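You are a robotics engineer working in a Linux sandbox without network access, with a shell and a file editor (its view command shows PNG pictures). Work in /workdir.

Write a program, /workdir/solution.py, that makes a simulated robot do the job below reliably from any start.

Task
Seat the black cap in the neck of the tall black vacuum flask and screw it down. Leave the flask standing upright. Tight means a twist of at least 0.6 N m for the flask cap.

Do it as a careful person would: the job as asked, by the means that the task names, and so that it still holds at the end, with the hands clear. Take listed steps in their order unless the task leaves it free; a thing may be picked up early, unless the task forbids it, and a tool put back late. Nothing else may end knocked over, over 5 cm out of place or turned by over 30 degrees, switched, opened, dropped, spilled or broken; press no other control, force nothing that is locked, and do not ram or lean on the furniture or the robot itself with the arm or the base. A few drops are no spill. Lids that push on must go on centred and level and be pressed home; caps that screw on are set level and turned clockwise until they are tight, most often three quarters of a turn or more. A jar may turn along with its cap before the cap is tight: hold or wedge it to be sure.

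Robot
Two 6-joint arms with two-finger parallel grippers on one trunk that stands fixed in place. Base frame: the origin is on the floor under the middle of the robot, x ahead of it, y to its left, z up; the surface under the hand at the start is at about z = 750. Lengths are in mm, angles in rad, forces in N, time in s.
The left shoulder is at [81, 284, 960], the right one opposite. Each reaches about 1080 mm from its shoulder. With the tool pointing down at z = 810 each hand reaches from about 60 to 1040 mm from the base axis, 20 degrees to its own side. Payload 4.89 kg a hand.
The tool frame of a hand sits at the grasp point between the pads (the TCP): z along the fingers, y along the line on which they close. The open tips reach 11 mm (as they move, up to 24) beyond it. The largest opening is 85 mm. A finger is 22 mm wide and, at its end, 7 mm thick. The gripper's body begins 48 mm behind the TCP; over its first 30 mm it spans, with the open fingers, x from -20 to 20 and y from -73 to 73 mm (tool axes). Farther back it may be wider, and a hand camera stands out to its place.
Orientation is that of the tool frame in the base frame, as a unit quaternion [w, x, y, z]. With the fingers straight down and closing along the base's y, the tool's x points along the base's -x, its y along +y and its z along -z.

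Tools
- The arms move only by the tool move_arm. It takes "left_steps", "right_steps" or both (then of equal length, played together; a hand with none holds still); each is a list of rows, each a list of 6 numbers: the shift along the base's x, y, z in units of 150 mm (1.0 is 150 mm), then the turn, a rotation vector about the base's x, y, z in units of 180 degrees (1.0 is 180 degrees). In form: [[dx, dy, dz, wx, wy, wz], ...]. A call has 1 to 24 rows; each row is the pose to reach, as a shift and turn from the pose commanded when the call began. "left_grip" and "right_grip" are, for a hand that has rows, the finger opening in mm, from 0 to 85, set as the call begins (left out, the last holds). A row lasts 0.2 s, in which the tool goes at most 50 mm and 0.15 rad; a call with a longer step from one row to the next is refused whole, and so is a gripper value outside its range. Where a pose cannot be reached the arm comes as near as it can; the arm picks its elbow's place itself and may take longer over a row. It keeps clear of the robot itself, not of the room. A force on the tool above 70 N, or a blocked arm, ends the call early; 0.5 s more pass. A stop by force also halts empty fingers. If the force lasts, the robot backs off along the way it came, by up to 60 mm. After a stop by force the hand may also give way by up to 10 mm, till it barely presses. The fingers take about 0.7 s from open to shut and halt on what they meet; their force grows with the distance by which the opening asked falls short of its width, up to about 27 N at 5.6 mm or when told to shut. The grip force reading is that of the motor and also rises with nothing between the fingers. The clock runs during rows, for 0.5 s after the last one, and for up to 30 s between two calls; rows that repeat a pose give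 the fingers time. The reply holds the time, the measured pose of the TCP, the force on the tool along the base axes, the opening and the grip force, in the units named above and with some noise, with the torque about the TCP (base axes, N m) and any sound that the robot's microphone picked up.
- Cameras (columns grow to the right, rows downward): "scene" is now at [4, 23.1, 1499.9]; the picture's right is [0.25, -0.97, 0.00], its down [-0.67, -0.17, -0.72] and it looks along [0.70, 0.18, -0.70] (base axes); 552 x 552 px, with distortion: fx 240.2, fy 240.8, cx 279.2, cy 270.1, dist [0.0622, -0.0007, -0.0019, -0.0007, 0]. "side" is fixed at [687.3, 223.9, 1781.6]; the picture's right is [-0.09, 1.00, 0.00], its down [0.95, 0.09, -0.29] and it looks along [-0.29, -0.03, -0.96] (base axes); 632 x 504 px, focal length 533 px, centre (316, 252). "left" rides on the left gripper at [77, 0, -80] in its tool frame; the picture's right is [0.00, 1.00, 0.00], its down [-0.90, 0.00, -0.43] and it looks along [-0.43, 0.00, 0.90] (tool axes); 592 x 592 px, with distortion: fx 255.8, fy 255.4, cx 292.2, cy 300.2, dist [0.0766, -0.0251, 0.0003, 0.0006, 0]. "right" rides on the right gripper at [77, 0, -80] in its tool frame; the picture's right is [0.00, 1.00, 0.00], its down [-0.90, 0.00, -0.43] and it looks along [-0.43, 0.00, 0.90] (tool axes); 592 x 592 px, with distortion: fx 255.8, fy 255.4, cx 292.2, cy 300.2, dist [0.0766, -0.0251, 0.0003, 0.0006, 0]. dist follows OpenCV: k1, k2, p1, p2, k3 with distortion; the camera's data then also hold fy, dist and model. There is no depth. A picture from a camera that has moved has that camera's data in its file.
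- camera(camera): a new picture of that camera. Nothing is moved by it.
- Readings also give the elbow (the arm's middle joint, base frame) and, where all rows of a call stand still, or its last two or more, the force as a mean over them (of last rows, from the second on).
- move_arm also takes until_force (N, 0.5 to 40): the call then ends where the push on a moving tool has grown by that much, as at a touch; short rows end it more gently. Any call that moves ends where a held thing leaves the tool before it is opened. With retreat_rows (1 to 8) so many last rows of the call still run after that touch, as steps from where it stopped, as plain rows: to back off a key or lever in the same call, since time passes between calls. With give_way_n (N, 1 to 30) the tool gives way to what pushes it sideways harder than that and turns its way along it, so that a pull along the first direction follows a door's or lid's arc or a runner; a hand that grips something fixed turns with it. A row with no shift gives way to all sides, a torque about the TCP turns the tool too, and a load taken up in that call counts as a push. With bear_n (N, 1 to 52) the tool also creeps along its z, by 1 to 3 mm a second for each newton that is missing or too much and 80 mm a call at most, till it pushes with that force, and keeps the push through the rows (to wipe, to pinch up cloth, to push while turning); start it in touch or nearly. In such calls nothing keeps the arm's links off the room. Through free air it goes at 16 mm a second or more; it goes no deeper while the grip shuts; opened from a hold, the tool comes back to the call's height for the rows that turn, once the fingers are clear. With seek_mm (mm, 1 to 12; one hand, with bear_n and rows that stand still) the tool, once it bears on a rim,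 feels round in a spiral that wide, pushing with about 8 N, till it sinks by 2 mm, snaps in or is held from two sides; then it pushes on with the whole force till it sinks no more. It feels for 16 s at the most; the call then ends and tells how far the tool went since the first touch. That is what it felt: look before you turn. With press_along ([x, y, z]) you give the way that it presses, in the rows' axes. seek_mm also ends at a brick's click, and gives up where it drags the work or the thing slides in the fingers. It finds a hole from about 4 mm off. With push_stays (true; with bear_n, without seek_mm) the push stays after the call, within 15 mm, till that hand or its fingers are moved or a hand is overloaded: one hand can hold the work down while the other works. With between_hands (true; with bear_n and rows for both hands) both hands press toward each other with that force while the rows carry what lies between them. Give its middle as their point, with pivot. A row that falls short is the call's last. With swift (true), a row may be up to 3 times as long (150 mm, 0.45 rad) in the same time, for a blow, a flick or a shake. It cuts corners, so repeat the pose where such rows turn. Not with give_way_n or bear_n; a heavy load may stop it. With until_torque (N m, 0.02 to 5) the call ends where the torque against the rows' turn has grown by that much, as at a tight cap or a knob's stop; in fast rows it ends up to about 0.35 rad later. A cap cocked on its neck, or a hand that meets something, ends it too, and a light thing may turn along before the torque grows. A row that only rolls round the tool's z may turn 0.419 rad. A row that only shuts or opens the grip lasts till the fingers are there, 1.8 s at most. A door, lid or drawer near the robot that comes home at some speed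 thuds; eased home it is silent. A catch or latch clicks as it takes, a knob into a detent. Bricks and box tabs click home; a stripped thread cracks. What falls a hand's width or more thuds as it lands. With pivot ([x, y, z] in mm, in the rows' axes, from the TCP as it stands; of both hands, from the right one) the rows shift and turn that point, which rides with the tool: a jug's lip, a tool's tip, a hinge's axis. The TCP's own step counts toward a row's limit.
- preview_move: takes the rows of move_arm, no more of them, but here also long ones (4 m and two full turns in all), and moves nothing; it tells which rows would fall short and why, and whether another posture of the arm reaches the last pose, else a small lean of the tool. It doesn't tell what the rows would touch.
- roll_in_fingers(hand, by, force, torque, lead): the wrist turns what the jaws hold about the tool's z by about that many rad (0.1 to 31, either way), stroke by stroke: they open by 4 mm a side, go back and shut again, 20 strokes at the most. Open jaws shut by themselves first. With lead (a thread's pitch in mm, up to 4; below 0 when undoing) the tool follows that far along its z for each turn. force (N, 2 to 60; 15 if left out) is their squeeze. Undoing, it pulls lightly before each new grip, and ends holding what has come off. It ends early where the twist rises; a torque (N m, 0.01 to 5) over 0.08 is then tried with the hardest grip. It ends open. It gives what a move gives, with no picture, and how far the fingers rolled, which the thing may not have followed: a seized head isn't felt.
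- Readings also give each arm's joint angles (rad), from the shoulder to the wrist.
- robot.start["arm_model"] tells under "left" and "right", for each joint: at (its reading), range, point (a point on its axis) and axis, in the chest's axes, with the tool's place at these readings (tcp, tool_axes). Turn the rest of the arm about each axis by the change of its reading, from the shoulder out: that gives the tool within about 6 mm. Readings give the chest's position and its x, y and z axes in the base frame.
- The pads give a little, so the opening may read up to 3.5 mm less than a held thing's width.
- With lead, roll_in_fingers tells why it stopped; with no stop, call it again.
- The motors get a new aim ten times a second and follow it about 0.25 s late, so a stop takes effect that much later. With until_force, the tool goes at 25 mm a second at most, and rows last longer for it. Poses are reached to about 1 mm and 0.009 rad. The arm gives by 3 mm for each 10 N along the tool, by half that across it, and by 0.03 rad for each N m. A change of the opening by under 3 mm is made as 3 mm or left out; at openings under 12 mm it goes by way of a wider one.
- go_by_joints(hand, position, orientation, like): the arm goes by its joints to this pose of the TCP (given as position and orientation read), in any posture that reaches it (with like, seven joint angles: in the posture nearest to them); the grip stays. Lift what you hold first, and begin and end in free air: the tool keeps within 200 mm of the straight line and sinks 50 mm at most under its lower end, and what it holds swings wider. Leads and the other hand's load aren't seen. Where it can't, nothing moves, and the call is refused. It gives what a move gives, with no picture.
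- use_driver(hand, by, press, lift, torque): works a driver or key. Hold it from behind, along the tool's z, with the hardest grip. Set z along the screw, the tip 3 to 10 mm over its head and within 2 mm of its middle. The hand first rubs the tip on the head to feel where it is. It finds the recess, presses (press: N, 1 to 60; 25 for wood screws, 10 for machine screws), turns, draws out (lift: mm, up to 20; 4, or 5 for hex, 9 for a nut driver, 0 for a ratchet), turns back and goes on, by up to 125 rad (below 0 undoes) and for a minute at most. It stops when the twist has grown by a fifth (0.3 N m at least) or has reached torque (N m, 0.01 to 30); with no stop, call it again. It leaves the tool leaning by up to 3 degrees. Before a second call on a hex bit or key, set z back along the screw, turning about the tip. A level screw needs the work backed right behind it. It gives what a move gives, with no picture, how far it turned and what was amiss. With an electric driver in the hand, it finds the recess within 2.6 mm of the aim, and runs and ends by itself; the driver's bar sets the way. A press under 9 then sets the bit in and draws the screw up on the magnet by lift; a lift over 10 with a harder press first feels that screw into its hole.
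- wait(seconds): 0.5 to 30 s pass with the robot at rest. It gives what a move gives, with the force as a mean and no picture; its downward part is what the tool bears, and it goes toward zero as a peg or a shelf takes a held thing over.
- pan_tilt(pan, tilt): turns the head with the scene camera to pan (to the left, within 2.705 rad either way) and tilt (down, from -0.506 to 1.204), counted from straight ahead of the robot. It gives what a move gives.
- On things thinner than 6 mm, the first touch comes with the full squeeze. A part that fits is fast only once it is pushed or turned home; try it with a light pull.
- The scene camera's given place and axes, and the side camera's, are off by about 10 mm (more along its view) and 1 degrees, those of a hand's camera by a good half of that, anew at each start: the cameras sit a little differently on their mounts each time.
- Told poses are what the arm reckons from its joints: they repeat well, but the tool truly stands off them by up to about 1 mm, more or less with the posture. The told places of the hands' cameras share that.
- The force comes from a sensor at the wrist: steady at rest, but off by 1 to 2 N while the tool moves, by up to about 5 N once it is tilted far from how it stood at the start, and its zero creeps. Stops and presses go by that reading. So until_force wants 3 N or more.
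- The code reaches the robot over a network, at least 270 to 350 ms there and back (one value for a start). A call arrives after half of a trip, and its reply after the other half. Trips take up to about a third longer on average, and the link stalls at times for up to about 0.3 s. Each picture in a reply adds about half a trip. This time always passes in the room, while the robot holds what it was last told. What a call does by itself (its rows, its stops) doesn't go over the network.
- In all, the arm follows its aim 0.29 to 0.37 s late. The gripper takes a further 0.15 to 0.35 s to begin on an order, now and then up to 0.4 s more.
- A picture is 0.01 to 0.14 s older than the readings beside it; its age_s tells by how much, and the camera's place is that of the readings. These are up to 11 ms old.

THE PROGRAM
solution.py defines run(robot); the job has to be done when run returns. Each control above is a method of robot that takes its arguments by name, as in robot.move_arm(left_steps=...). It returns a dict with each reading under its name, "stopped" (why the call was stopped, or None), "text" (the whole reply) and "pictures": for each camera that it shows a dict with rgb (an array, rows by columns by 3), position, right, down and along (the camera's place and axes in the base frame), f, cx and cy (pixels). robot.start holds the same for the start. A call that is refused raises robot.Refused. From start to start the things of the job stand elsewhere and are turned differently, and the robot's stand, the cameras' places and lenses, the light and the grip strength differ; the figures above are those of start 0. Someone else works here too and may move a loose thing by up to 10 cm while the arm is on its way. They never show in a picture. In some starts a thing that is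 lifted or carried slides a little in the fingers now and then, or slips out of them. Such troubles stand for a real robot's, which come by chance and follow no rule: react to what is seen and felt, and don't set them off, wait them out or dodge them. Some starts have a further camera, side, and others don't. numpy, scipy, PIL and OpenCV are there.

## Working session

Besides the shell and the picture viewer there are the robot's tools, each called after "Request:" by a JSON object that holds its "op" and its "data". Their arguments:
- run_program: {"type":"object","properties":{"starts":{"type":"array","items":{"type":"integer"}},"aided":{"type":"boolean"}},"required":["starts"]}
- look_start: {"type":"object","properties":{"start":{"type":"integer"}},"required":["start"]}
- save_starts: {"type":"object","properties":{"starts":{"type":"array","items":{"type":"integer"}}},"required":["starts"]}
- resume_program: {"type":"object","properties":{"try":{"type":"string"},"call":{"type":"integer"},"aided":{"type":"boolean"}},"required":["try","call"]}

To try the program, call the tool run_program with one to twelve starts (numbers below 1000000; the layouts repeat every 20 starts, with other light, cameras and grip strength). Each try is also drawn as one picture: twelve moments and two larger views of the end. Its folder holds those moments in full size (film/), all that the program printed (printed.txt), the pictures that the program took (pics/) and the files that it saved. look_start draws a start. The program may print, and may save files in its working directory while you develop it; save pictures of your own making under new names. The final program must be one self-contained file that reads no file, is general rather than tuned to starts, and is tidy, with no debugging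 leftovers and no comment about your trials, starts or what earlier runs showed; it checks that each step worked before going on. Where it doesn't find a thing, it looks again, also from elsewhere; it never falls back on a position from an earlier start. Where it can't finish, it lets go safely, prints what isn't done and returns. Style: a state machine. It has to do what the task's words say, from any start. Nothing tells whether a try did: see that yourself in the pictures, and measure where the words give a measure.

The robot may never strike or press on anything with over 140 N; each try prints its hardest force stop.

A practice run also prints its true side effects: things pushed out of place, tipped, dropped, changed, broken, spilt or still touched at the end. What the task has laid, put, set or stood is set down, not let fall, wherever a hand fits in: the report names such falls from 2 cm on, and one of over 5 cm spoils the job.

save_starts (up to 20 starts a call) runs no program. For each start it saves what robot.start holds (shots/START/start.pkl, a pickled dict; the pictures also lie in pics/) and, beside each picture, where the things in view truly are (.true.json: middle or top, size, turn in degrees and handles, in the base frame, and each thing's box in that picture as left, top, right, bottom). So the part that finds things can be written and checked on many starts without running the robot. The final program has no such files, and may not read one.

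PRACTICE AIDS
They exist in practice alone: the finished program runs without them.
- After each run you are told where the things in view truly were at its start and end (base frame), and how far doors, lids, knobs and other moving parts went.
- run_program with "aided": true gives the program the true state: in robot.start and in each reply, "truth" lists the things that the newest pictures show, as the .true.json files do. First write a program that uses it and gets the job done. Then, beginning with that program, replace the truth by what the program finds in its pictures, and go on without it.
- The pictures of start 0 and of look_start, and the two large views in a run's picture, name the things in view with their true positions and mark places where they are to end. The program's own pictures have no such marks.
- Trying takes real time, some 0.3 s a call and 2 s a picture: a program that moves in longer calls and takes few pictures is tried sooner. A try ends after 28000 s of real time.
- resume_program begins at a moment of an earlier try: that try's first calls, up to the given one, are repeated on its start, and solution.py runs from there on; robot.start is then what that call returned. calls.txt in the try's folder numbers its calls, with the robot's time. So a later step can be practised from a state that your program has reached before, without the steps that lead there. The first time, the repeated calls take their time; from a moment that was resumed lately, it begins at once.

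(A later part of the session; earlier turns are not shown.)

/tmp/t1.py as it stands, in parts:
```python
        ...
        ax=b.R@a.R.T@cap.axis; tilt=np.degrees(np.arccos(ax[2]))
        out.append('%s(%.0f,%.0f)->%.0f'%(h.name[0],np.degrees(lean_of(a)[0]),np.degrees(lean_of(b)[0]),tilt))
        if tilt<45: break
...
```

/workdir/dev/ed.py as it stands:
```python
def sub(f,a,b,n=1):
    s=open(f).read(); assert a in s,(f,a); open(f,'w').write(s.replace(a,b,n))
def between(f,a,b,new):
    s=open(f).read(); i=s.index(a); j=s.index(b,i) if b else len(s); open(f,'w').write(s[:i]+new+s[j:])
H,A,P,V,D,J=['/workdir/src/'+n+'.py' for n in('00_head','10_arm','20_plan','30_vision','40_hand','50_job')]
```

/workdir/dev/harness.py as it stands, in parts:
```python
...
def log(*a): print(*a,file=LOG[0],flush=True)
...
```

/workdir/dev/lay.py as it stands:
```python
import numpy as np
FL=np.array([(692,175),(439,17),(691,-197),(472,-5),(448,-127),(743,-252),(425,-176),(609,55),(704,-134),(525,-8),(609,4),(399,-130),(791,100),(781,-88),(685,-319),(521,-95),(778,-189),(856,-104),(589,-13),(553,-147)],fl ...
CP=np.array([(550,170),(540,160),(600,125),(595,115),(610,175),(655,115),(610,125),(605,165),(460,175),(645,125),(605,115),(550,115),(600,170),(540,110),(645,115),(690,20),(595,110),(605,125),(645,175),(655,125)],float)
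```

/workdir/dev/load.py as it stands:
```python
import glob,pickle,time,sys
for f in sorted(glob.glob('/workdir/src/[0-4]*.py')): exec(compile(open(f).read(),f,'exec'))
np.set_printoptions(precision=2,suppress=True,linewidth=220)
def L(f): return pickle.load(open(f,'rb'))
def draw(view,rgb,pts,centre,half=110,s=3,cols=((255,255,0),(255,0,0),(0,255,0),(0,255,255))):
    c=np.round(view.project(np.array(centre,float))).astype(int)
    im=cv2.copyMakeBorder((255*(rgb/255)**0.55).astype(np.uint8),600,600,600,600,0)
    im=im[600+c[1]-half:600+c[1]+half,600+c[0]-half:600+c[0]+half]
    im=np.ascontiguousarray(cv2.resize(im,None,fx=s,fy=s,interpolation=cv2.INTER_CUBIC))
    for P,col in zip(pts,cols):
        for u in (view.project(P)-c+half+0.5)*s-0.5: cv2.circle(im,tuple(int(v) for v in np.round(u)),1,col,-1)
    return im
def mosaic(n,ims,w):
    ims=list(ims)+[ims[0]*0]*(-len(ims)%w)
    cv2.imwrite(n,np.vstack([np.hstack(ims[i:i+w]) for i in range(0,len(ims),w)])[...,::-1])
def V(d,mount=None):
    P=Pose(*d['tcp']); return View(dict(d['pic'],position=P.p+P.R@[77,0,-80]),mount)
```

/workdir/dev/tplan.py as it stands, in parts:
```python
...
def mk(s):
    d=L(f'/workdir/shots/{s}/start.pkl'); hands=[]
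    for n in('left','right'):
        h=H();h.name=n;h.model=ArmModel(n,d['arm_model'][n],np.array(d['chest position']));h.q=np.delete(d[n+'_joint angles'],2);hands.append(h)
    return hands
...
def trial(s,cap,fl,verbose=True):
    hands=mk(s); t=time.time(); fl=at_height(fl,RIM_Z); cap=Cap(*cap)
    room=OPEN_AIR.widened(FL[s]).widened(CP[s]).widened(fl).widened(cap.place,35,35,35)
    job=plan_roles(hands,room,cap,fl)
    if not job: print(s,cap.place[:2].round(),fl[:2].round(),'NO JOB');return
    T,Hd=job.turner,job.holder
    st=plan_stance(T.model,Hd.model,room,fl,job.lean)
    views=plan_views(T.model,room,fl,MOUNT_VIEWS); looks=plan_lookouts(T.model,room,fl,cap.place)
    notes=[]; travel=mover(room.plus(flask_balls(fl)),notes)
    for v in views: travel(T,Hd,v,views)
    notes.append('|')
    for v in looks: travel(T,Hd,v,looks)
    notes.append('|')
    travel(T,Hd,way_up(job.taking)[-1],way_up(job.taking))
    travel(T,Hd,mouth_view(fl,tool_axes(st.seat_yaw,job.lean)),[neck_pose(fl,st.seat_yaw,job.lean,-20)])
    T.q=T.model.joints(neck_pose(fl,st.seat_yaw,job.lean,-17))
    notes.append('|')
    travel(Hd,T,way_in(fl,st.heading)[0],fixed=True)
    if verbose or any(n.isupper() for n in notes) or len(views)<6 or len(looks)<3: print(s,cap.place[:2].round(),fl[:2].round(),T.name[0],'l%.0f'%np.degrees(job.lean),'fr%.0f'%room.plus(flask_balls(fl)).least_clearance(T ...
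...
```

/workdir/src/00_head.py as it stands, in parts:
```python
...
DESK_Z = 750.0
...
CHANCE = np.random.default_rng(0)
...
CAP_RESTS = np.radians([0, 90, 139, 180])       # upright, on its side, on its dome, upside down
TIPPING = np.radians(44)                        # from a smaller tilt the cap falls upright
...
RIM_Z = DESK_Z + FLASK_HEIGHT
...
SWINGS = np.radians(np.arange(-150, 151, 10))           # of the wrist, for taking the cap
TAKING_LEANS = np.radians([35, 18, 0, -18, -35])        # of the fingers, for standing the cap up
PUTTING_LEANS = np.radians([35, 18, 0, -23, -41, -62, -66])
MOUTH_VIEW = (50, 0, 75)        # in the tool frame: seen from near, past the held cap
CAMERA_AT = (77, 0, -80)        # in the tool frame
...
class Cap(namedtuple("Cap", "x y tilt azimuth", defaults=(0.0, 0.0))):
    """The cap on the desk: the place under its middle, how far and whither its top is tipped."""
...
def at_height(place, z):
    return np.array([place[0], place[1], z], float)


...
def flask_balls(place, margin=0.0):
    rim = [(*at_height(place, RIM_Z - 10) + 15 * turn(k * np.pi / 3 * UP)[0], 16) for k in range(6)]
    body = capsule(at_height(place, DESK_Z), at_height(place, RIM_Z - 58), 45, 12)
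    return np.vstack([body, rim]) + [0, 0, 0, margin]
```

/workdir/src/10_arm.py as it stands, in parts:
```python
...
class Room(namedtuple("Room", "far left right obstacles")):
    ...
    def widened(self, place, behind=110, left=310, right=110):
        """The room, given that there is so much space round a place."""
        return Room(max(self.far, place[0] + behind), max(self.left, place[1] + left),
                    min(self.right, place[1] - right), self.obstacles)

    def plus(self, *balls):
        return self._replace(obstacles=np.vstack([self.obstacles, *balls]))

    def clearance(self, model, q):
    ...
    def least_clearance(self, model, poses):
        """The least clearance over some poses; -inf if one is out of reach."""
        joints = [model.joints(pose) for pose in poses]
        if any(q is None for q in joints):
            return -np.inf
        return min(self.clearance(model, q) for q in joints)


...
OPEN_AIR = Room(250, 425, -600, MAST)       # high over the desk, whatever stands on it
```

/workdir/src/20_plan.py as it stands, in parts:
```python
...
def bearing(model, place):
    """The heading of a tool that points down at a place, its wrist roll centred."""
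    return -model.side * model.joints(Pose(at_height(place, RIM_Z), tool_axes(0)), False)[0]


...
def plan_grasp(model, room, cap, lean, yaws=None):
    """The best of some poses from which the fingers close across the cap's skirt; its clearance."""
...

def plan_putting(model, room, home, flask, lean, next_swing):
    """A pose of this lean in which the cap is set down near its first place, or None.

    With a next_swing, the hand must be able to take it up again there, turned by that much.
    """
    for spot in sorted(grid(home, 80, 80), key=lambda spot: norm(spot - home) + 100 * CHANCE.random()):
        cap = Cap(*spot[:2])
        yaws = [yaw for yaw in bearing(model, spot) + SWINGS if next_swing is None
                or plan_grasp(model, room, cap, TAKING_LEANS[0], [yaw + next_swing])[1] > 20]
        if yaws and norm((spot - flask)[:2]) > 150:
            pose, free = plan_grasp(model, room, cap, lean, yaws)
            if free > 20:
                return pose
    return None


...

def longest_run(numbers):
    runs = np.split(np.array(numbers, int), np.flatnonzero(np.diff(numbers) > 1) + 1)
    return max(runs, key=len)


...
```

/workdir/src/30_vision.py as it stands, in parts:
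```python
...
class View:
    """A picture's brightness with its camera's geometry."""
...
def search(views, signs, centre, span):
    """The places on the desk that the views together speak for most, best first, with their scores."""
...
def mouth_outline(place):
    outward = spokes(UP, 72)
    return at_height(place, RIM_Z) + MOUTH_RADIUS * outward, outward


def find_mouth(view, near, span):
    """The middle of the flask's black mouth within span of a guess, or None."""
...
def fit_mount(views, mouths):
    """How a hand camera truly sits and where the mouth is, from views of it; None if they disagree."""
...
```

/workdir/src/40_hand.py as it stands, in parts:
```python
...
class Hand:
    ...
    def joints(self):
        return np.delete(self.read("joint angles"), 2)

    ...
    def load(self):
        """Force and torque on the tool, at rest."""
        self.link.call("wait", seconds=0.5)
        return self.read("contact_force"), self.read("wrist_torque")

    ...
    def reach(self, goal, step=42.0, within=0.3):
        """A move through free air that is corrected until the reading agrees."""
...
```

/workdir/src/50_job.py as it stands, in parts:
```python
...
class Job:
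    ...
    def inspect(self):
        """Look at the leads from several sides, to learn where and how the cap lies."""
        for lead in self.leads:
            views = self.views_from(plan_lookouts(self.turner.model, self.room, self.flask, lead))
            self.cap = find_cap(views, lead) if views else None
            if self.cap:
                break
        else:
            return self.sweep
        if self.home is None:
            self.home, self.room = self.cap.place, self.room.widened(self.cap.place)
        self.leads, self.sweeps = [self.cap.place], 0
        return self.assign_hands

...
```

```bash
cd /workdir && python3 - <<'E'
import sys; sys.path.insert(0,'dev')
from ed import *
between(P,"def plan_putting(","def longest_run(",'''def plan_putting(model, room, spots, lean, next_swing):
    """A pose of this lean in which the cap is set down on one of the spots, or None.

    With a next_swing, the hand must be able to take it up again there, turned by that much.
    """
    for spot in spots:
        cap = Cap(*spot[:2])
        yaws = [yaw for yaw in bearing(model, spot) + SWINGS if next_swing is None
                or plan_grasp(model, room, cap, TAKING_LEANS[0], [yaw + next_swing])[1] > 15]
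        pose, free = plan_grasp(model, room, cap, lean, yaws) if yaws else (None, 0)
        if free > 20:
            return pose
    return None


def plan_transfer(hands, room, cap, home, flask):
    """A hand and its poses to take the cap and to set it down near its first place; or None.

    The cap is put so that it falls upright. Where the wrist cannot tip it that far, it is
    laid on its dome, from where the next transfer can.
    """
    spots = [home + (x, y, 0) for x, y in product((-70, 0, 80), range(-240, 161, 80))]
    spots = sorted((spot for spot in spots if norm((spot - flask)[:2]) > 150),
                   key=lambda spot: norm(spot - home) + 100 * CHANCE.random())
    room, options = room.plus(flask_balls(flask)), []
    for hand, lean, (way, swing) in product(hands, TAKING_LEANS, ((-1, 0.0), (1, np.pi))):
        yaws = None if cap.level else [cap.azimuth + np.pi - swing]
        taking, free = plan_grasp(hand.model, room, cap, lean, yaws)
        for last_lean in PUTTING_LEANS if free > 5 else []:
            tilt = abs(way * cap.tilt - (last_lean - lean))
            effort = tilt if tilt < TIPPING else 1.5 + 0.1 * way + 3 * abs(tilt - CAP_RESTS[2])
            effort += 0.2 * (abs(lean) + abs(last_lean) + (hand.mount is None)) - min(free, 30) / 100
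            options.append((effort, hand, taking, last_lean, None if tilt < TIPPING else swing))
    for _, hand, taking, last_lean, swing in sorted(options, key=lambda option: option[0])[:16]:
        putting = plan_putting(hand.model, room, spots, last_lean, swing)
        if putting:
            return hand, taking, putting
    return None


''')
sub(A,'''        joints = [model.joints(pose) for pose in poses]
        if any(q is None for q in joints):
            return -np.inf
        return min(self.clearance(model, q) for q in joints)
''','''        least = np.inf
        for pose in poses:
            q = model.joints(pose)
            least = -np.inf if q is None else min(least, self.clearance(model, q))
            if least < 0:
                break
        return least
''')
sub(A,"The least clearance over some poses; -inf if one is out of reach.","The least clearance over some poses; below zero if one is blocked or out of reach.")
sub('/tmp/t1.py',"out.append('%s(%.0f,%.0f)->%.0f'%(h.name[0],","out.append('%s%s(%.0f,%.0f)->%.0f'%(h.name[0],(b.p-home)[:2].round(),")
E
python3 /tmp/t1.py 1 0 1 2 3 4 5 6 7 8 9 > /tmp/o1 & python3 /tmp/t1.py 2 10 11 12 13 14 15 16 17 18 19 > /tmp/o2; wait; cat /tmp/o1 /tmp/o2
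```

```text
0 [-138.  165.] 139 l[-70.   0.](18,18)->139 l[   0. -160.](35,-66)->38 1s
0 [  20. -218.] 180 l[-70.   0.](18,-23)->139 l[ -70. -160.](35,-66)->38 3s
1 [ 73. 240.] 139 r[0. 0.](35,-66)->38 0s
1 [ 119. -240.] 180 r[-70.  80.](0,-41)->139 r[0. 0.](35,-66)->38 16s
2 [  0. 245.] 139 r[0. 0.](35,-66)->38 0s
2 [-126.   44.] 180 r[0. 0.](18,-23)->139 r[0. 0.](35,-66)->38 5s
3 [ 37. 170.] 139 l[0. 0.](0,18)->157 l[   0. -240.](35,-66)->38 5s
3 [118. 308.] 180 r[   0. -240.](35,0)->145 r[0. 0.](35,-66)->38 4s
4 [328. 337.] 139 l[-70.   0.](35,-66)->38 0s
4 [331. 212.] 180 l[0. 0.](18,-23)->139 l[-70.   0.](35,-66)->38 2s
5 [-226.  341.] 139 r[0. 0.](35,-66)->38 0s
5 [-47. 517.] 180 r[0. 0.](35,0)->145 r[0. 0.](35,-66)->38 2s
6 [ 19. 218.] 139 l[   0. -240.](35,-66)->38 1s
6 [ 27. 286.] 180 l[-70.   0.](18,-23)->139 l[   0. -240.](35,-66)->38 5s
7 [123.  66.] 139 l[-70.  80.](35,-66)->38 0s
7 [118.  16.] 180 l[-70.  80.](18,-23)->139 l[-70.  80.](35,-66)->38 3s
8 [-240.  361.] 139 l[0. 0.](0,0)->139 l[0. 0.](35,-66)->38 1s
8 [-129.  319.] 180 l[0. 0.](18,-23)->139 l[0. 0.](35,-66)->38 5s
9 [ 223. -152.] 139 r[0. 0.](35,-66)->38 0s
9 [   9. -218.] 180 r[   0. -240.](35,0)->145 r[0. 0.](35,-66)->38 5s
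10 [ -90. -110.] 139 r[ 0. 80.](35,-62)->42 0s
10 [-151.   71.] 180 NONE 25s
11 [233. -42.] 139 r[0. 0.](18,18)->139 r[-70.   0.](35,-66)->38 1s
11 [ 70. 239.] 180 r[0. 0.](18,-23)->139 r[  0. -80.](35,-66)->38 4s
12 [-169. -240.] 139 l[0. 0.](35,-66)->38 0s
12 [-130.  -76.] 180 l[0. 0.](18,-23)->139 l[0. 0.](35,-66)->38 5s
13 [-193.  378.] 139 r[0. 0.](35,-66)->38 0s
13 [-280.  -90.] 180 r[0. 0.](18,-23)->139 r[0. 0.](35,-66)->38 5s
14 [-95. 341.] 139 r[-70.  80.](35,-66)->38 0s
14 [ 59. 225.] 180 r[0. 0.](18,-23)->139 r[ 0. 80.](35,-66)->38 2s
15 [322.  -2.] 139 r[0. 0.](35,-66)->38 0s
15 [  28. -222.] 180 r[  0. -80.](18,-23)->139 r[0. 0.](35,-66)->38 3s
16 [-290.  430.] 139 r[-70.   0.](35,-66)->38 0s
16 [-57. 286.] 180 r[0. 0.](18,-23)->139 r[0. 0.](35,-66)->38 4s
17 [-285.  139.] 139 r[0. 0.](35,-66)->38 0s
17 [-121.   92.] 180 r[0. 0.](18,-23)->139 r[0. 0.](35,-66)->38 4s
18 [197. 156.] 139 l[0. 0.](0,0)->139 l[-70.   0.](35,-66)->38 1s
18 [ 55. 204.] 180 l[-70.   0.](18,-23)->139 l[0. 0.](35,-62)->42 3s
19 [ 44. 186.] 139 l[ 0. 80.](35,-62)->42 0s
19 [ -42. -105.] 180 l[-70.   0.](18,-23)->139 l[0. 0.](35,-62)->42 4s
```

```bash
cd /workdir && cat > /tmp/t2.py <<'E'
import sys
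sys.path.insert(0,'/workdir/dev')
from tplan import *
s=10
hands=mk(s); fl=at_height(FL[s],RIM_Z); home=at_height(CP[s],DESK_Z); room=OPEN_AIR.widened(fl).widened(home).plus(flask_balls(fl))
print(room[:3])
for h in hands:
  m=h.model
  for d in ((0,80),(-70,80),(80,80),(0,160),(0,-240)):
    cap=Cap(*(home[:2]+d))
    for lean in (35,-23):
        print(h.name[0],d,'%4d'%lean,' '.join('%3d'%max(-9,plan_grasp(m,room,cap,np.radians(lean),[y])[1]) for y in bearing(m,cap.place)+SWINGS))
  cap=Cap(458,75)
  print([int(max(-9,plan_grasp(m,room,cap,l)[1])) for l in TAKING_LEANS])
E
python3 /tmp/t2.py
```

```text
(np.float64(719.0), 425, -600)
l (0, 80)   35  -9  -9  -9  -9  -9  -9  -9  -9  -9  -9  -9  -9  -9  -9  -9  -2   0  13  24  24  24  24  11  -9  -9  -9  -9  -9  -4  -9  -9
l (0, 80)  -23  14  13  15  18  21  19  10   6   9  15  11   5  -7  -9  -9  -9  -9  -9  -9  -9  -9  -9  -9  -9  -9  -9  -9  -9  -9  -9  -9
l (-70, 80)   35  -9  -9  -9  -9  -9  -9  -9  -9  -9  -9  -9  -9  -9  -9  -9  -1   4  14  21  24  24  24  24  24  23  -1  -9  -9  -9  -8  14
l (-70, 80)  -23  16  23  30  30  29  28  26  24  22  19  17  15  14  13  14  15  11   7   0  -9  -9  -9  -9  -9  -9  -9  -9  -9  -9  -9  -9
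l (80, 80)   35  -9  -9  -9  -9  -9  -9  -9  -9  -9  -9  -9  -9  -9  -9  -9  -9  -1  10   2  -4  -9  -9  -9  -9  -9  -9  -9  -9  -9  -9  -9
l (80, 80)  -23  -9  -9  -9  -9  -9  -9  -9  -9  -9  -9  -9  -9  -9  -9  -9  -9  -9  -9  -9  -9  -9  -9  -9  -9  -9  -9  -9  -9  -9  -9  -9
l (0, 160)   35  -9  -9  -9  -9  -9  -9  -9  -9  -9  -9  -9  -9  -9  -9  -9  -9  -9  -3   1   2   4   8  10  11  11   9   6   0  -9  -9  -9
l (0, 160)  -23  -3   4   9  10  14  16  13  10   7   4   2  -5  -9  -9  -9  -9  -9  -9  -9  -9  -9  -9  -9  -9  -9  -9  -9  -9  -9  -9  -9
l (0, -240)   35  -9  -9  -9  -9  -9  -9  -9  -9  -9  -9  -9  -9  -9  -8  -4  -3   0   7  16  23  17   9   3   0  -2  -9  -9  -9  -2  -9  -9
l (0, -240)  -23   8  -1  -9  -9  -9  -9  -9  -9  -9  -9  -9  -9  -9  -9  -9  -9  -9  -9  -9  -9  -9  -9  -9  -9  -9  -9  -9  -9  -9  -9  -9
[24, 50, 41, 44, 46]
r (0, 80)   35  -9  -9  -9  -9  -9  -9  -9  24  24  24  20  15  12  11  12  16  19  15  -9  -9  -9  -9  -9  -9  -9  -9  -9  -9  -9  -9  -9
r (0, 80)  -23  -9  -9  -9  -9  -9  -9  -9  -9  -9  -9  -9  -9  -9  -9  -9  -9  -9  -9  -9  -9  -9  -9  -9  -9  -9  -9  -4  -9  -9  -9  -9
r (-70, 80)   35  -9  -9  -9  -9  -9  -9  24  24  24  24  24  24  24  24  24  24  24  24  24  15  -7  -9  -9  -9  -9  -9  -9  -9  -9  -9  -9
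r (-70, 80)  -23  25  19   9  -2  -9  -9  -9  -9  -9  -9  -9  -9  -9  -9  -9  -2  -9  -9  -9  -9  -9  -9  -9  42  41  41  41  41  40  39  38
r (80, 80)   35  -9  -9  -9  -9  -9  -9  -9  -9  -5  -9  -9  -9  -9  -9  -9  -9  -9  -9  -9  -9  -9  -9  -9  -9  -9  -9  -9  -9  -9  -9  -9
r (80, 80)  -23  -9  -9  -9  -9  -9  -9  -9  -9  -9  -9  -9  -9  -9  -9  -9  -9  -9  -9  -9  -9  -9  -9  -9  -9  -9  -9  -9  -9  -9  -9  -9
r (0, 160)   35  -9  -9  -9  -9  -9  -9  -1  -9  -9  24  24  24  24  11  -5  -9  -9  -9  -9  -9  -9  -9  -9  -9  -9  -9  -9  -9  -9  -9  -9
r (0, 160)  -23  -9  -9  -9  -9  -9  -9  -9  -9  -9  -9  -9  -9  -9  -9  -9  -9  -9  -9  -9  -9  -9  -9  -9  -9  -9  -9  -9  -9  -9  23   9
r (0, -240)   35  -9  -9  -9  -9  -9  -9  -9  -9  -6  -4  -3   0   8  17  24  24  24  24  24  24  24  24  24  24  24   6  -9  -9  -9  -9  -9
r (0, -240)  -23  28  23  18  16  14  15  17  21  11  -1  -9  -9  -9  -9  -9  -9  -9  -9  -4  -9  -9  -9  -9  -9  -9  -9  -7   5   2   3   7
[24, 58, 54, 50, 45]
```

```bash
cd /workdir && python3 - <<'E'
import sys; sys.path.insert(0,'dev')
from ed import *
between(H,"TAKING_LEANS = ","MOUTH_VIEW = (50","LEANS = np.radians([35, 18, -6, -23, -41, -62, -66])    # of the fingers, for standing it up\n")
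sub(P,"TAKING_LEANS[0]","LEANS[0]"); sub(P,"TAKING_LEANS","LEANS[:5]"); sub(P,"PUTTING_LEANS","LEANS"); sub(P,"[:16]","[:24]")
sub(J,"self.room.widened(self.cap.place)\n","self.room.widened(self.cap.place, behind=200)\n")
sub('/tmp/t1.py',"widened(home)","widened(home,200)")
sub('dev/tplan.py',"widened(CP[s]).widened(fl)","widened(CP[s],200).widened(fl)")
E
python3 /tmp/t1.py 1 0 1 2 3 4 5 6 7 8 9 > /tmp/o1 & python3 /tmp/t1.py 2 10 11 12 13 14 15 16 17 18 19 > /tmp/o2; wait; cat /tmp/o1 /tmp/o2 | sed 's/\[[^]]*\](/(/g' | paste - - | cut -c1-170; python3 /tmp/t1.py 3 1 3 7 9 10 1 3 7 9 10 > /tmp/o1 & python3 /tmp/t1.py 4 15 18 19 10 3 9 15 7 1 > /tmp/o2; wait; cat /tmp/o1 /tmp/o2 | sed 's/\[[^]]*\](/(/g' | paste - - | cut -c1-170
```

```text
0 [-138.  165.] 139 l(-23,-23)->139 l(35,-66)->38 1s	0 [  20. -218.] 180 l(35,-6)->139 l(35,-66)->38 4s
1 [ 73. 240.] 139 r(35,-66)->38 0s	1 [ 119. -240.] 180 r(18,-23)->139 r(35,-66)->38 4s
2 [  0. 245.] 139 r(35,-66)->38 0s	2 [-126.   44.] 180 r(18,-23)->139 r(35,-66)->38 5s
3 [ 37. 170.] 139 l(-6,-6)->139 l(35,-66)->38 1s	3 [118. 308.] 180 l(35,-6)->139 l(35,-66)->38 2s
4 [328. 337.] 139 l(35,-66)->38 0s	4 [331. 212.] 180 l(18,-23)->139 l(35,-66)->38 2s
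5 [-226.  341.] 139 r(35,-66)->38 0s	5 [-47. 517.] 180 r(35,-6)->139 r(35,-66)->38 2s
6 [ 19. 218.] 139 l(35,-66)->38 1s	6 [ 27. 286.] 180 l(18,-23)->139 l(35,-66)->38 6s
7 [123.  66.] 139 l(35,-66)->38 0s	7 [118.  16.] 180 l(35,-6)->139 l(35,-62)->42 1s
8 [-240.  361.] 139 l(-6,-6)->139 l(35,-66)->38 1s	8 [-129.  319.] 180 l(18,-23)->139 l(35,-66)->38 5s
9 [ 223. -152.] 139 r(35,-66)->38 0s	9 [   9. -218.] 180 r(18,-23)->139 r(35,-66)->38 4s
10 [ -90. -110.] 139 r(35,-62)->42 0s	10 [-151.   71.] 180 l(-41,-6)->145 l(35,-66)->38 16s
11 [233. -42.] 139 l(-6,-6)->139 l(35,-66)->38 1s	11 [ 70. 239.] 180 l(18,-23)->139 l(35,-66)->38 4s
12 [-169. -240.] 139 l(35,-66)->38 0s	12 [-130.  -76.] 180 l(18,-23)->139 l(35,-66)->38 5s
13 [-193.  378.] 139 r(35,-66)->38 0s	13 [-280.  -90.] 180 r(18,-23)->139 r(35,-66)->38 6s
14 [-95. 341.] 139 r(35,-66)->38 0s	14 [ 59. 225.] 180 r(18,-23)->139 r(35,-66)->38 3s
15 [322.  -2.] 139 r(35,-66)->38 0s	15 [  28. -222.] 180 r(18,-23)->139 r(35,-66)->38 3s
16 [-290.  430.] 139 r(35,-66)->38 0s	16 [-57. 286.] 180 r(18,-23)->139 r(35,-66)->38 3s
17 [-285.  139.] 139 r(35,-66)->38 0s	17 [-121.   92.] 180 r(18,-23)->139 r(35,-66)->38 4s
18 [197. 156.] 139 l(-23,-23)->139 l(35,-62)->42 1s	18 [ 55. 204.] 180 l(18,-23)->139 l(35,-62)->42 3s
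19 [ 44. 186.] 139 l(35,-66)->38 1s	19 [ -42. -105.] 180 l(35,-6)->139 l(35,-66)->38 4s
1 [ -48. -115.] 139 r(35,-66)->38 0s	1 [ 131. -201.] 180 r(18,-23)->139 r(35,-66)->38 4s
3 [  1. 161.] 139 l(-6,-6)->139 l(35,-66)->38 1s	3 [98. 72.] 180 l(35,-6)->139 l(35,-66)->38 5s
7 [ 82. 284.] 139 l(-23,-23)->139 l(35,-62)->42 1s	7 [ 49. 128.] 180 l(18,-23)->139 l(35,-62)->42 3s
9 [  45. -266.] 139 r(-6,-6)->139 r(35,-66)->38 0s	9 [261.  84.] 180 r(18,-23)->139 r(35,-66)->38 2s
10 [-14. 175.] 139 l(-6,-6)->139 l(35,-66)->38 3s	10 [-151.  107.] 180 l(-41,-6)->145 l(35,-66)->38 14s
1 [ 256. -133.] 139 r(35,-66)->38 0s	1 [ 28. 188.] 180 r(35,-6)->139 r(35,-66)->38 3s
3 [ 203. -149.] 139 r(35,-66)->38 0s	3 [180. 130.] 180 r(18,-23)->139 r(35,-66)->38 3s
7 [111. -33.] 139 r(35,-66)->38 0s	7 [ 132. -229.] 180 r(35,-6)->139 r(35,-66)->38 3s
9 [246. -31.] 139 r(18,18)->139 r(35,-66)->38 0s	9 [ -7. 152.] 180 r(35,-6)->139 r(35,-66)->38 3s
10 [-79. 234.] 139 l(-6,18)->163 l(35,-66)->38 6s	10 [  37. -171.] 180 l(-41,-6)->145 l(35,-66)->38 8s
15 [329.  22.] 139 r(18,18)->139 r(35,-66)->38 1s	15 [125. 196.] 180 r(35,-6)->139 r(35,-66)->38 3s
18 [-61. 311.] 139 r(35,-66)->38 0s	18 [201.  74.] 180 l(18,-23)->139 l(35,-62)->42 2s
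19 [ 77. 345.] 139 r(-23,-23)->139 r(35,-66)->38 2s	19 [ 55. 453.] 180 r(35,-6)->139 r(35,-66)->38 4s
10 [ 150. -182.] 139 r(35,-62)->42 0s	10 [ 70. 277.] 180 l(-41,-6)->145 l(35,-66)->38 3s
3 [ 183. -200.] 139 r(35,-66)->38 0s	3 [121.  20.] 180 r(18,-23)->139 r(35,-66)->38 3s
9 [285. -57.] 139 r(-23,-23)->139 r(35,-66)->38 2s	9 [128. 118.] 180 r(35,-6)->139 r(35,-66)->38 4s
15 [327.  64.] 139 l(35,-66)->38 1s	15 [324.  10.] 180 l(35,-6)->139 l(35,-66)->38 2s
7 [-106.  126.] 139 l(-6,-6)->139 l(35,-62)->42 1s	7 [-115.  -14.] 180 l(18,-23)->139 l(35,-62)->42 3s
1 [  51. -155.] 139 r(-6,-6)->139 r(35,-66)->38 1s	1 [268. 274.] 180 r(35,-6)->139 r(35,-66)->38 3s
```

```bash
cd /workdir && cat > dev/tcal.py <<'E'
import sys,json,re
sys.path.insert(0,'/workdir/dev')
from load import *
from PIL import Image
def pic(f):
    d=json.load(open(f)); d['rgb']=np.array(Image.open(f[:-5]+'.png').convert('RGB')); return d
def pics(run):
    """pictures in the order taken, with the state that took them"""
    fs=[f for f in sorted(glob.glob(run+'/pics/*.json')) if '/000_' not in f and 'true' not in f]; st=[]; s='';k=0
    for l in open(run+'/log.txt'):
        if l.startswith('STATE'): s=l.split()[1]; k+=1
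        elif l.startswith('  pic'): st.append((s,k,l))
    return list(zip(st,fs))
if __name__=='__main__':
  ims=[]
  for run in sys.argv[1:]:
    P=pics(run)
    for k in sorted({k for (s,k,l),f in P if s=='calibrate'}):
        sel=[(l,f) for (s,kk,l),f in P if kk==k]
        fl=at_height(eval(re.search(r'va (\[.*?\])',sel[0][0]).group(1)),RIM_Z)
        ds=[pic(f) for l,f in sel]; vs=[View(d) for d in ds]; ms=[find_mouth(v,fl,25) for v in vs]
        ok=[(v,m) for v,m in zip(vs,ms) if m is not None]
        g=fit_mount.__globals__; o=g['fit_outline']; out=[]
        g['fit_outline']=lambda *a,**k:(out.append(o(*a,**k)),out[-1])[1]
        r=fit_mount(*zip(*ok)); g['fit_outline']=o
        print(run[-12:],''.join('.' if m is None else 'x' for m in ms),out[0][1],out[0][0][:6].round(1),(out[0][0][6:]-fl[:2]).round(1),flush=True)
        if r is None: ims+=[draw(v,d['rgb'],[mouth_outline(out[0][0][6:])[0]],fl,60,2) for v,d in zip(vs,ds)]
  if ims: mosaic('/tmp/m.png',ims,4)
E
python3 dev/tcal.py runs/027* runs/026* > /tmp/o1 & python3 dev/tcal.py runs/025* ; wait; cat /tmp/o1
```

```text
025_start108 xxxxxxxx [0.94 0.99 0.76 0.99 0.99 1.   0.96 1.  ] [-10.   -2.4  -7.5   0.2   6.6  -3. ] [-1.5  0.2]
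025_start110 xxxxxxxx [1.   1.   0.93 1.   1.   1.   0.99 1.  ] [  1.6   3.6  -3.5 -15.4   1.6  -2.8] [-1.1  0.6]
025_start111 xxxxxxxx [1.   1.   0.93 1.   1.   1.   1.   1.  ] [ 1.1  1.9 -7.7  2.8  2.6  1. ] [-0.5 -1. ]
025_start112 xxxxxxxx [0.82 1.   0.96 1.   1.   1.   1.   1.  ] [ 7.3  1.9 -1.1 -7.1  1.3 -3.7] [-1.2 -0.4]
025_start113 xxxxxxxx [1.   1.   0.99 1.   1.   1.   1.   1.  ] [ -3.4  -0.6  -5.6  -2.8   1.7 -13. ] [-0.5  1.1]
025_start114 xxxxxxxx [1.   1.   0.89 1.   1.   1.   0.96 1.  ] [-0.6  0.8  8.1 -2.6  0.   7.7] [ 1.  -1.1]
025_start116 xxxxxxxx [0.97 1.   0.83 1.   1.   1.   1.   1.  ] [  0.2  -5.   -7.6  12.5  -7.6 -10.7] [0.8 1. ]
025_start117 xxxxxxxx [0.94 1.   0.88 1.   1.   1.   0.94 0.96] [ 0.3  2.5 -9.4 -7.8 13.6  6.4] [-0.3 -0.8]
025_start118 xxxxxxxx [1.   1.   0.99 1.   1.   1.   0.96 1.  ] [  3.7   2.  -13.8 -12.1  -5.6  -0.6] [-0.5 -1. ]
025_start119 xxxxxxxx [0.99 1.   0.88 1.   1.   1.   0.9  1.  ] [-3.1  0.6 -2.1  0.3 -0.3  4.9] [ 0.3 -1.1]
025_start121 xxxxxxxx [0.74 1.   1.   1.   1.   1.   1.   1.  ] [  3.3  -5.6  -9.5 -21.5  -1.5   8.5] [-0.1 -1.2]
025_start123 xxxxxxxx [0.97 1.   1.   1.   1.   1.   0.97 1.  ] [  3.    7.2   2.3  -8.7 -11.7   6.3] [-0.5  0.9]
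027_start141 xxxxxxxx [0.93 1.   0.99 1.   1.   1.   0.93 1.  ] [ -0.2   5.    7.7  -7.7   3.8 -10.3] [-0.6 -0.9]
027_start141 xxxxxxxx [0.96 1.   1.   1.   1.   1.   0.94 1.  ] [  0.2   5.2   7.9  -6.4   0.7 -10.5] [-0.7 -1.1]
027_start143 xxxxxxxx [1.   1.   0.99 1.   1.   1.   0.94 1.  ] [ 3.4 -2.6 11.4 -1.5  0.9 14.8] [ 0.7 -0.8]
027_start151 xxxxxxxx [1.   1.   0.96 1.   1.   1.   1.   1.  ] [  0.6   2.4 -12.8   6.2 -10.8   8.1] [-1.1 -0.2]
027_start155 xxxxxxxx [1.   1.   0.93 1.   1.   0.94 0.92 1.  ] [-0.  -6.5  9.9  0.7  2.6  0.3] [-0.5 -0.8]
027_start157 xxxxxxxx [0.96 0.81 0.86 1.   1.   1.   0.94 0.94] [ 0.1 -3.3 -5.6 -5.5  3.5 14.6] [ 0.1 -0.8]
027_start159 xxxxxxxx [0.99 1.   0.92 1.   1.   0.99 0.94 0.94] [  5.5  -3.7 -11.1  -8.6  -1.6  -3.4] [-0.7  0.8]
026_start140 xxxxxxxx [0.97 1.   0.97 1.   0.99 1.   0.93 1.  ] [  2.3   3.   -6.2  -9.6   1.1 -10.2] [ 0.9 -0.5]
026_start142 xxxxxxxx [1.   1.   0.99 1.   1.   1.   1.   1.  ] [-2.   0.   3.1 -8.8 -3.7  3.1] [-0.6 -0.5]
026_start147 xxxxxxxx [0.97 1.   0.92 1.   1.   1.   0.99 1.  ] [-2.2  2.6 -6.   9.1  1.2  3.5] [-0.3 -1.3]
026_start151 xxxxxxxx [1.   1.   0.89 1.   1.   1.   1.   1.  ] [  0.6   2.1 -12.8   5.2 -10.6   8.2] [-1.1 -0.2]
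```

```bash
cd /workdir && grep -n "STATE\|cpu\|TROUB" runs/027_start141/log.txt | head -16 | cut -c1-130; cat > /tmp/t2.py <<'E'
import sys
sys.path.insert(0,'/workdir/dev')
from tcal import *
run='runs/027_start141'; P=pics(run)
fl=[l for l in open(run+'/log.txt') if l.startswith('  cpu')][1]; fl=np.array(re.search(r'flask \[(.*?)\]',fl).group(1).split(),float); print(fl)
sel=[f for (s,k,l),f in P if k==3]; ds=[pic(f) for f in sel]; vs=[View(d) for d in ds]; ms=[find_mouth(v,fl,25) for v in vs]; print(np.array([m if m is not None else [0,0,0] for m in ms]).T)
ok=[(v,m) for v,m in zip(vs,ms) if m is not None]
g=fit_mount.__globals__; o=g['fit_outline']; out=[]
g['fit_outline']=lambda *a,**k:(out.append(o(*a,**k)),print(a[2]),out[-1])[2]
print(fit_mount(*zip(*ok)),out)
mosaic('/tmp/m.png',[draw(View(d),d['rgb'],[mouth_outline(m)[0]],fl,60,2) for m,d in zip(ms,ds) if m is not None],4)
E
python3 /tmp/t2.py
```

```text
3:STATE survey va [439.0, 17.0, 897.0] y-32.0 t0
8:  cpu 1.3 flask [ 424.   18. 1045.] cap None leads [(536, 170)] off None lean None None None turned 0.0
9:STATE pinpoint va [439.0, 17.0, 897.0] y-32.0 t0
12:  cpu 1.2 flask [ 429.72   22.64 1045.  ] cap None leads [(536, 170)] off None lean None left None turned 0.0
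13:STATE calibrate va [439.0, 17.0, 897.0] y-32.0 t0
31:TROUBLE the pictures of the mouth do not agree
32:  cpu 2.5 flask [ 429.72   22.64 1045.  ] cap None leads [(536, 170)] off None lean None left None turned 0.0
33:STATE recover va [439.0, 17.0, 897.0] y-32.0 t0 cap [550.0, 170.0, 773.0] y90.0 t0
36:  cpu 0.0 flask [ 429.72   22.64 1045.  ] cap None leads [(536, 170)] off None lean None left None turned 0.0
37:STATE survey va [439.0, 17.0, 897.0] y-32.0 t0 cap [550.0, 170.0, 773.0] y90.0 t0
42:  cpu 1.5 flask [ 440.   26. 1045.] cap None leads [(536, 162)] off None lean None left None turned 0.0
43:STATE pinpoint va [439.0, 17.0, 897.0] y-32.0 t0 cap [550.0, 170.0, 773.0] y90.0 t0
46:  cpu 0.5 flask [ 429.65   22.47 1045.  ] cap None leads [(536, 162)] off None lean None left None turned 0.0
47:STATE calibrate va [439.0, 17.0, 897.0] y-32.0 t0 cap [550.0, 170.0, 773.0] y90.0 t0
64:  cpu 2.5 flask [ 439.02   17.02 1045.  ] cap None leads [(536, 162)] off None lean None left None turned 0.0
65:STATE inspect va [439.0, 17.0, 897.0] y-32.0 t0 cap [550.0, 170.0, 773.0] y90.0 t0
[ 429.72   22.64 1045.  ]
[[ 431.    432.27  428.93  431.68  441.4   429.57  432.24  430.78]
 [  21.64   22.35   20.12   10.35   24.11   23.05   20.1    20.67]
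 [1045.   1045.   1045.   1045.   1045.   1045.   1045.   1045.  ]]
[ -0.57   5.97   8.86  -4.86   4.63  -9.09 438.67  15.81]
(array([ -0.18,   5.  ,   7.67,  -7.68,   3.81, -10.32]), array([ 438.38,   16.12, 1045.  ])) [(array([ -0.18,   5.  ,   7.67,  -7.68,   3.81, -10.32, 438.38,  16.12]), array([0.93, 1.  , 0.99, 1.  , 1.  , 1.  , 0.93, 1.  ]))]
```

View /tmp/m.png

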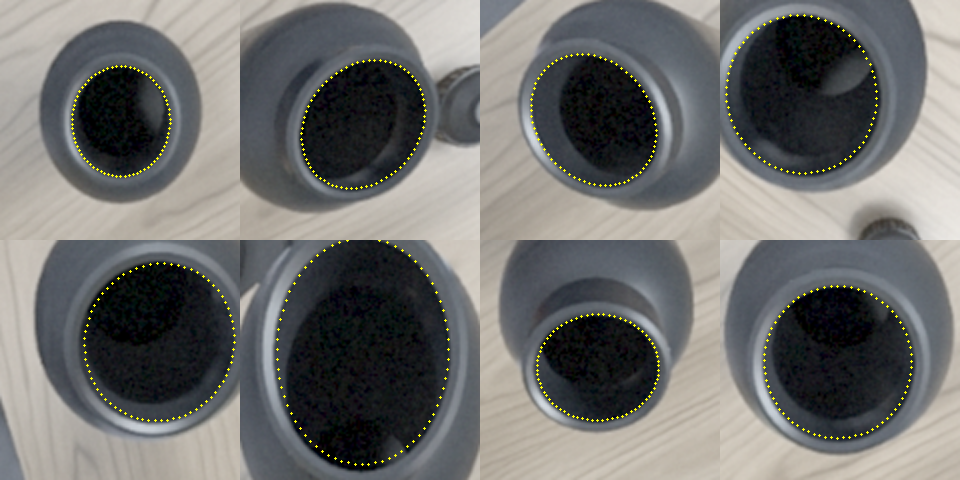

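```bash
cd /workdir && ls && wc -l src/*.py && cat build.sh && cat src/00_head.py
```

```text
build.sh
dev
pics
runs
shots
solution.py
src
start0
  164 src/00_head.py
  115 src/10_arm.py
  233 src/20_plan.py
  261 src/30_vision.py
  136 src/40_hand.py
  426 src/50_job.py
 1335 total
#!/bin/sh
# build.sh [dev files...]
cd /workdir; cat src/*.py "$@" > solution.py; python3 -c "import ast;ast.parse(open('/workdir/solution.py').read())"; wc -l solution.py
"""Screw the black cap onto the vacuum flask.

One hand fetches the cap, lowers it over the neck and turns it; the other hand
holds the flask down by its shoulder meanwhile. Lengths are in mm, angles in
rad, forces in N and twists in N m; places are in the base frame.
"""
from collections import Counter, namedtuple
from enum import IntEnum
from itertools import product, takewhile

import cv2
import numpy as np
from numpy.linalg import norm
from scipy.ndimage import gaussian_filter, map_coordinates, maximum_filter
from scipy.optimize import least_squares
from scipy.spatial.distance import cdist
from scipy.spatial.transform import Rotation

DESK_Z = 750.0
UP = np.array([0.0, 0.0, 1.0])
CHANCE = np.random.default_rng(0)

# The two parts as outlines of revolution: (radius, height above their foot).
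FLASK_OUTLINE = np.array([(44, 0), (44, 229), (40.7, 251), (31, 265), (26, 269), (26, 295)], float)
CAP_OUTLINE = np.array([(31.2, 0), (31.2, 23.5), (26.6, 31.8), (11, 45.3)])
CAP_RESTS = np.radians([0, 90, 139, 180])       # upright, on its side, on its dome, upside down
TIPPING = np.radians(44)                        # from a smaller tilt the cap falls upright
FLASK_HEIGHT = 295.0
MOUTH_RADIUS = 21.6
CAP_WIDTH = 62.0
CAP_MIDDLE = 23.0
RIM_Z = DESK_Z + FLASK_HEIGHT
SEAT_DEPTH = 17.5       # the cap sinks this far over the neck before the thread bears
THREAD_LEAD = 4.0

GRIP_HEIGHT = 26.0      # TCP above the held cap's lower edge
SKIRT_HEIGHT = 18.0     # the same along the axis of a cap that has tipped over
HOLD_ENTRY_Z = RIM_Z - 29.0     # the holding pads pass beside the flask's shoulder here
HOLD_Z = RIM_Z - 41.0           # and close on it here
LIFT = FLASK_HEIGHT + 50.0      # the cap is raised this far before it is carried
LOW_LIFT = 80.0                 # or this far before it is only stood up
TRAVEL_Z = DESK_Z + GRIP_HEIGHT + LIFT
SWINGS = np.radians(np.arange(-150, 151, 10))           # of the wrist, for taking the cap
LEANS = np.radians([35, 18, -6, -23, -41, -62, -66])    # of the fingers, for standing it up
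MOUTH_VIEW = (50, 0, 75)        # in the tool frame: seen from near, past the held cap
CAMERA_AT = (77, 0, -80)        # in the tool frame
OPEN = 85.0
TIGHT = 0.8             # the twist aimed at; the task asks for 0.6
TIGHT_ENOUGH = 0.7      # where the flask turns in the holding fingers before that
MAX_VISITS = 40         # of any one state
MAX_SWEEPS = 3          # in a row, without finding both parts

WORK_AREA = (740, -50), 460     # the middle and half the side of the square that is searched
LOOKOUTS = [(520, -150, 0.0), (520, 150, 0.0), (640, -250, 0.6), (640, 200, -0.6),
            (380, -250, 0.0), (380, 150, 0.0)]      # x, y and heading of a hand that searches
# A turn of the wrist and the mouth's place in the tool frame, for each picture that measures a camera.
MOUNT_VIEWS = [(0, (70, 0, 170)), (0, (60, 70, 120)), (0, (60, -70, 120)), (1.2, MOUTH_VIEW),
               (-1.2, MOUTH_VIEW), (0, (120, 0, 90)), (0, (-10, 0, 80)), (0, MOUTH_VIEW)]
CHECK_VIEWS = [(0, (130, 0, 150)), (0, (90, 70, 190)), (0, (90, -70, 190))]

Pose = namedtuple("Pose", "p R")


class Cap(namedtuple("Cap", "x y tilt azimuth", defaults=(0.0, 0.0))):
    """The cap on the desk: the place under its middle, how far and whither its top is tipped."""

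    @property
    def place(self):
        return np.array([self.x, self.y, DESK_Z])

    @property
    def axis(self):
        return turn(self.azimuth * UP) @ [np.sin(self.tilt), 0.0, np.cos(self.tilt)]

    @property
    def foot(self):
        """The middle of the edge round its opening."""
        height = max(CAP_OUTLINE @ [abs(np.sin(self.tilt)), -np.cos(self.tilt)])
        return at_height(self.place - CAP_MIDDLE * self.axis, DESK_Z + height)

    @property
    def level(self):
        return self.tilt in (0.0, np.pi)


class Progress(IntEnum):
    """How far the cap has got."""
    LOOSE, AT_NECK, SEATED, TIGHT, CHECKED = range(5)


class Trouble(Exception):
    """A step did not work; the text tells what was seen or felt."""


class NoWay(Trouble):
    """A move could not be planned, so nothing has moved."""


# ---------------------------------------------------------------- geometry

def unit(vectors):
    return vectors / np.maximum(norm(vectors, axis=-1, keepdims=True), 1e-12)


def spokes(axis, count):
    """Unit vectors all round an axis, or round each of many."""
    first = unit(np.cross(axis, [0.31, 0.95, 0.02]))[..., None, :]
    angles = np.linspace(0, 2 * np.pi, count, endpoint=False)[:, None]
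    return np.cos(angles) * first + np.sin(angles) * np.cross(axis[..., None, :], first)


def turn(rotvec):
    return Rotation.from_rotvec(rotvec).as_matrix()


def rotvec_between(R0, R1):
    return Rotation.from_matrix(R1 @ R0.T).as_rotvec()


def tool_axes(yaw, lean=0.0):
    """Fingers down, then tipped by lean toward the heading yaw, closing level."""
    return turn(yaw * UP) @ turn([0, -lean, 0]) @ np.diag([-1.0, 1.0, -1.0])


def wrap(angle, near):
    return near + (angle - near + np.pi) % (2 * np.pi) - np.pi


def at_height(place, z):
    return np.array([place[0], place[1], z], float)


def grid(centre, span, step):
    """Places on the level of a centre, within span of it along x and y."""
    offsets = np.arange(-span, span + step / 2, step)
    return centre + np.array(list(product(offsets, offsets, [0.0])))


def shifted(pose, by):
    return Pose(pose.p + by, pose.R)


def line(start, goal, step, angle_step=0.13):
    """The poses of a straight move, the start left out."""
    shift, spin = goal.p - start.p, rotvec_between(start.R, goal.R)
    count = max(1, int(np.ceil(max(norm(shift) / step, norm(spin) / angle_step))))
    return [Pose(start.p + shift * k, turn(spin * k) @ start.R)
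            for k in np.arange(1, count + 1) / count]


def capsule(a, b, radius, count):
    """A row of balls (x, y, z, radius) from a to b."""
    k = np.linspace(0, 1, count)[:, None]
    return np.column_stack([a + k * (b - a), np.full(count, float(radius))])


def gap(balls, others):
    return (cdist(balls[:, :3], others[:, :3]) - balls[:, 3:] - others[:, 3]).min()


def flask_balls(place, margin=0.0):
    rim = [(*at_height(place, RIM_Z - 10) + 15 * turn(k * np.pi / 3 * UP)[0], 16) for k in range(6)]
    body = capsule(at_height(place, DESK_Z), at_height(place, RIM_Z - 58), 45, 12)
    return np.vstack([body, rim]) + [0, 0, 0, margin]
```

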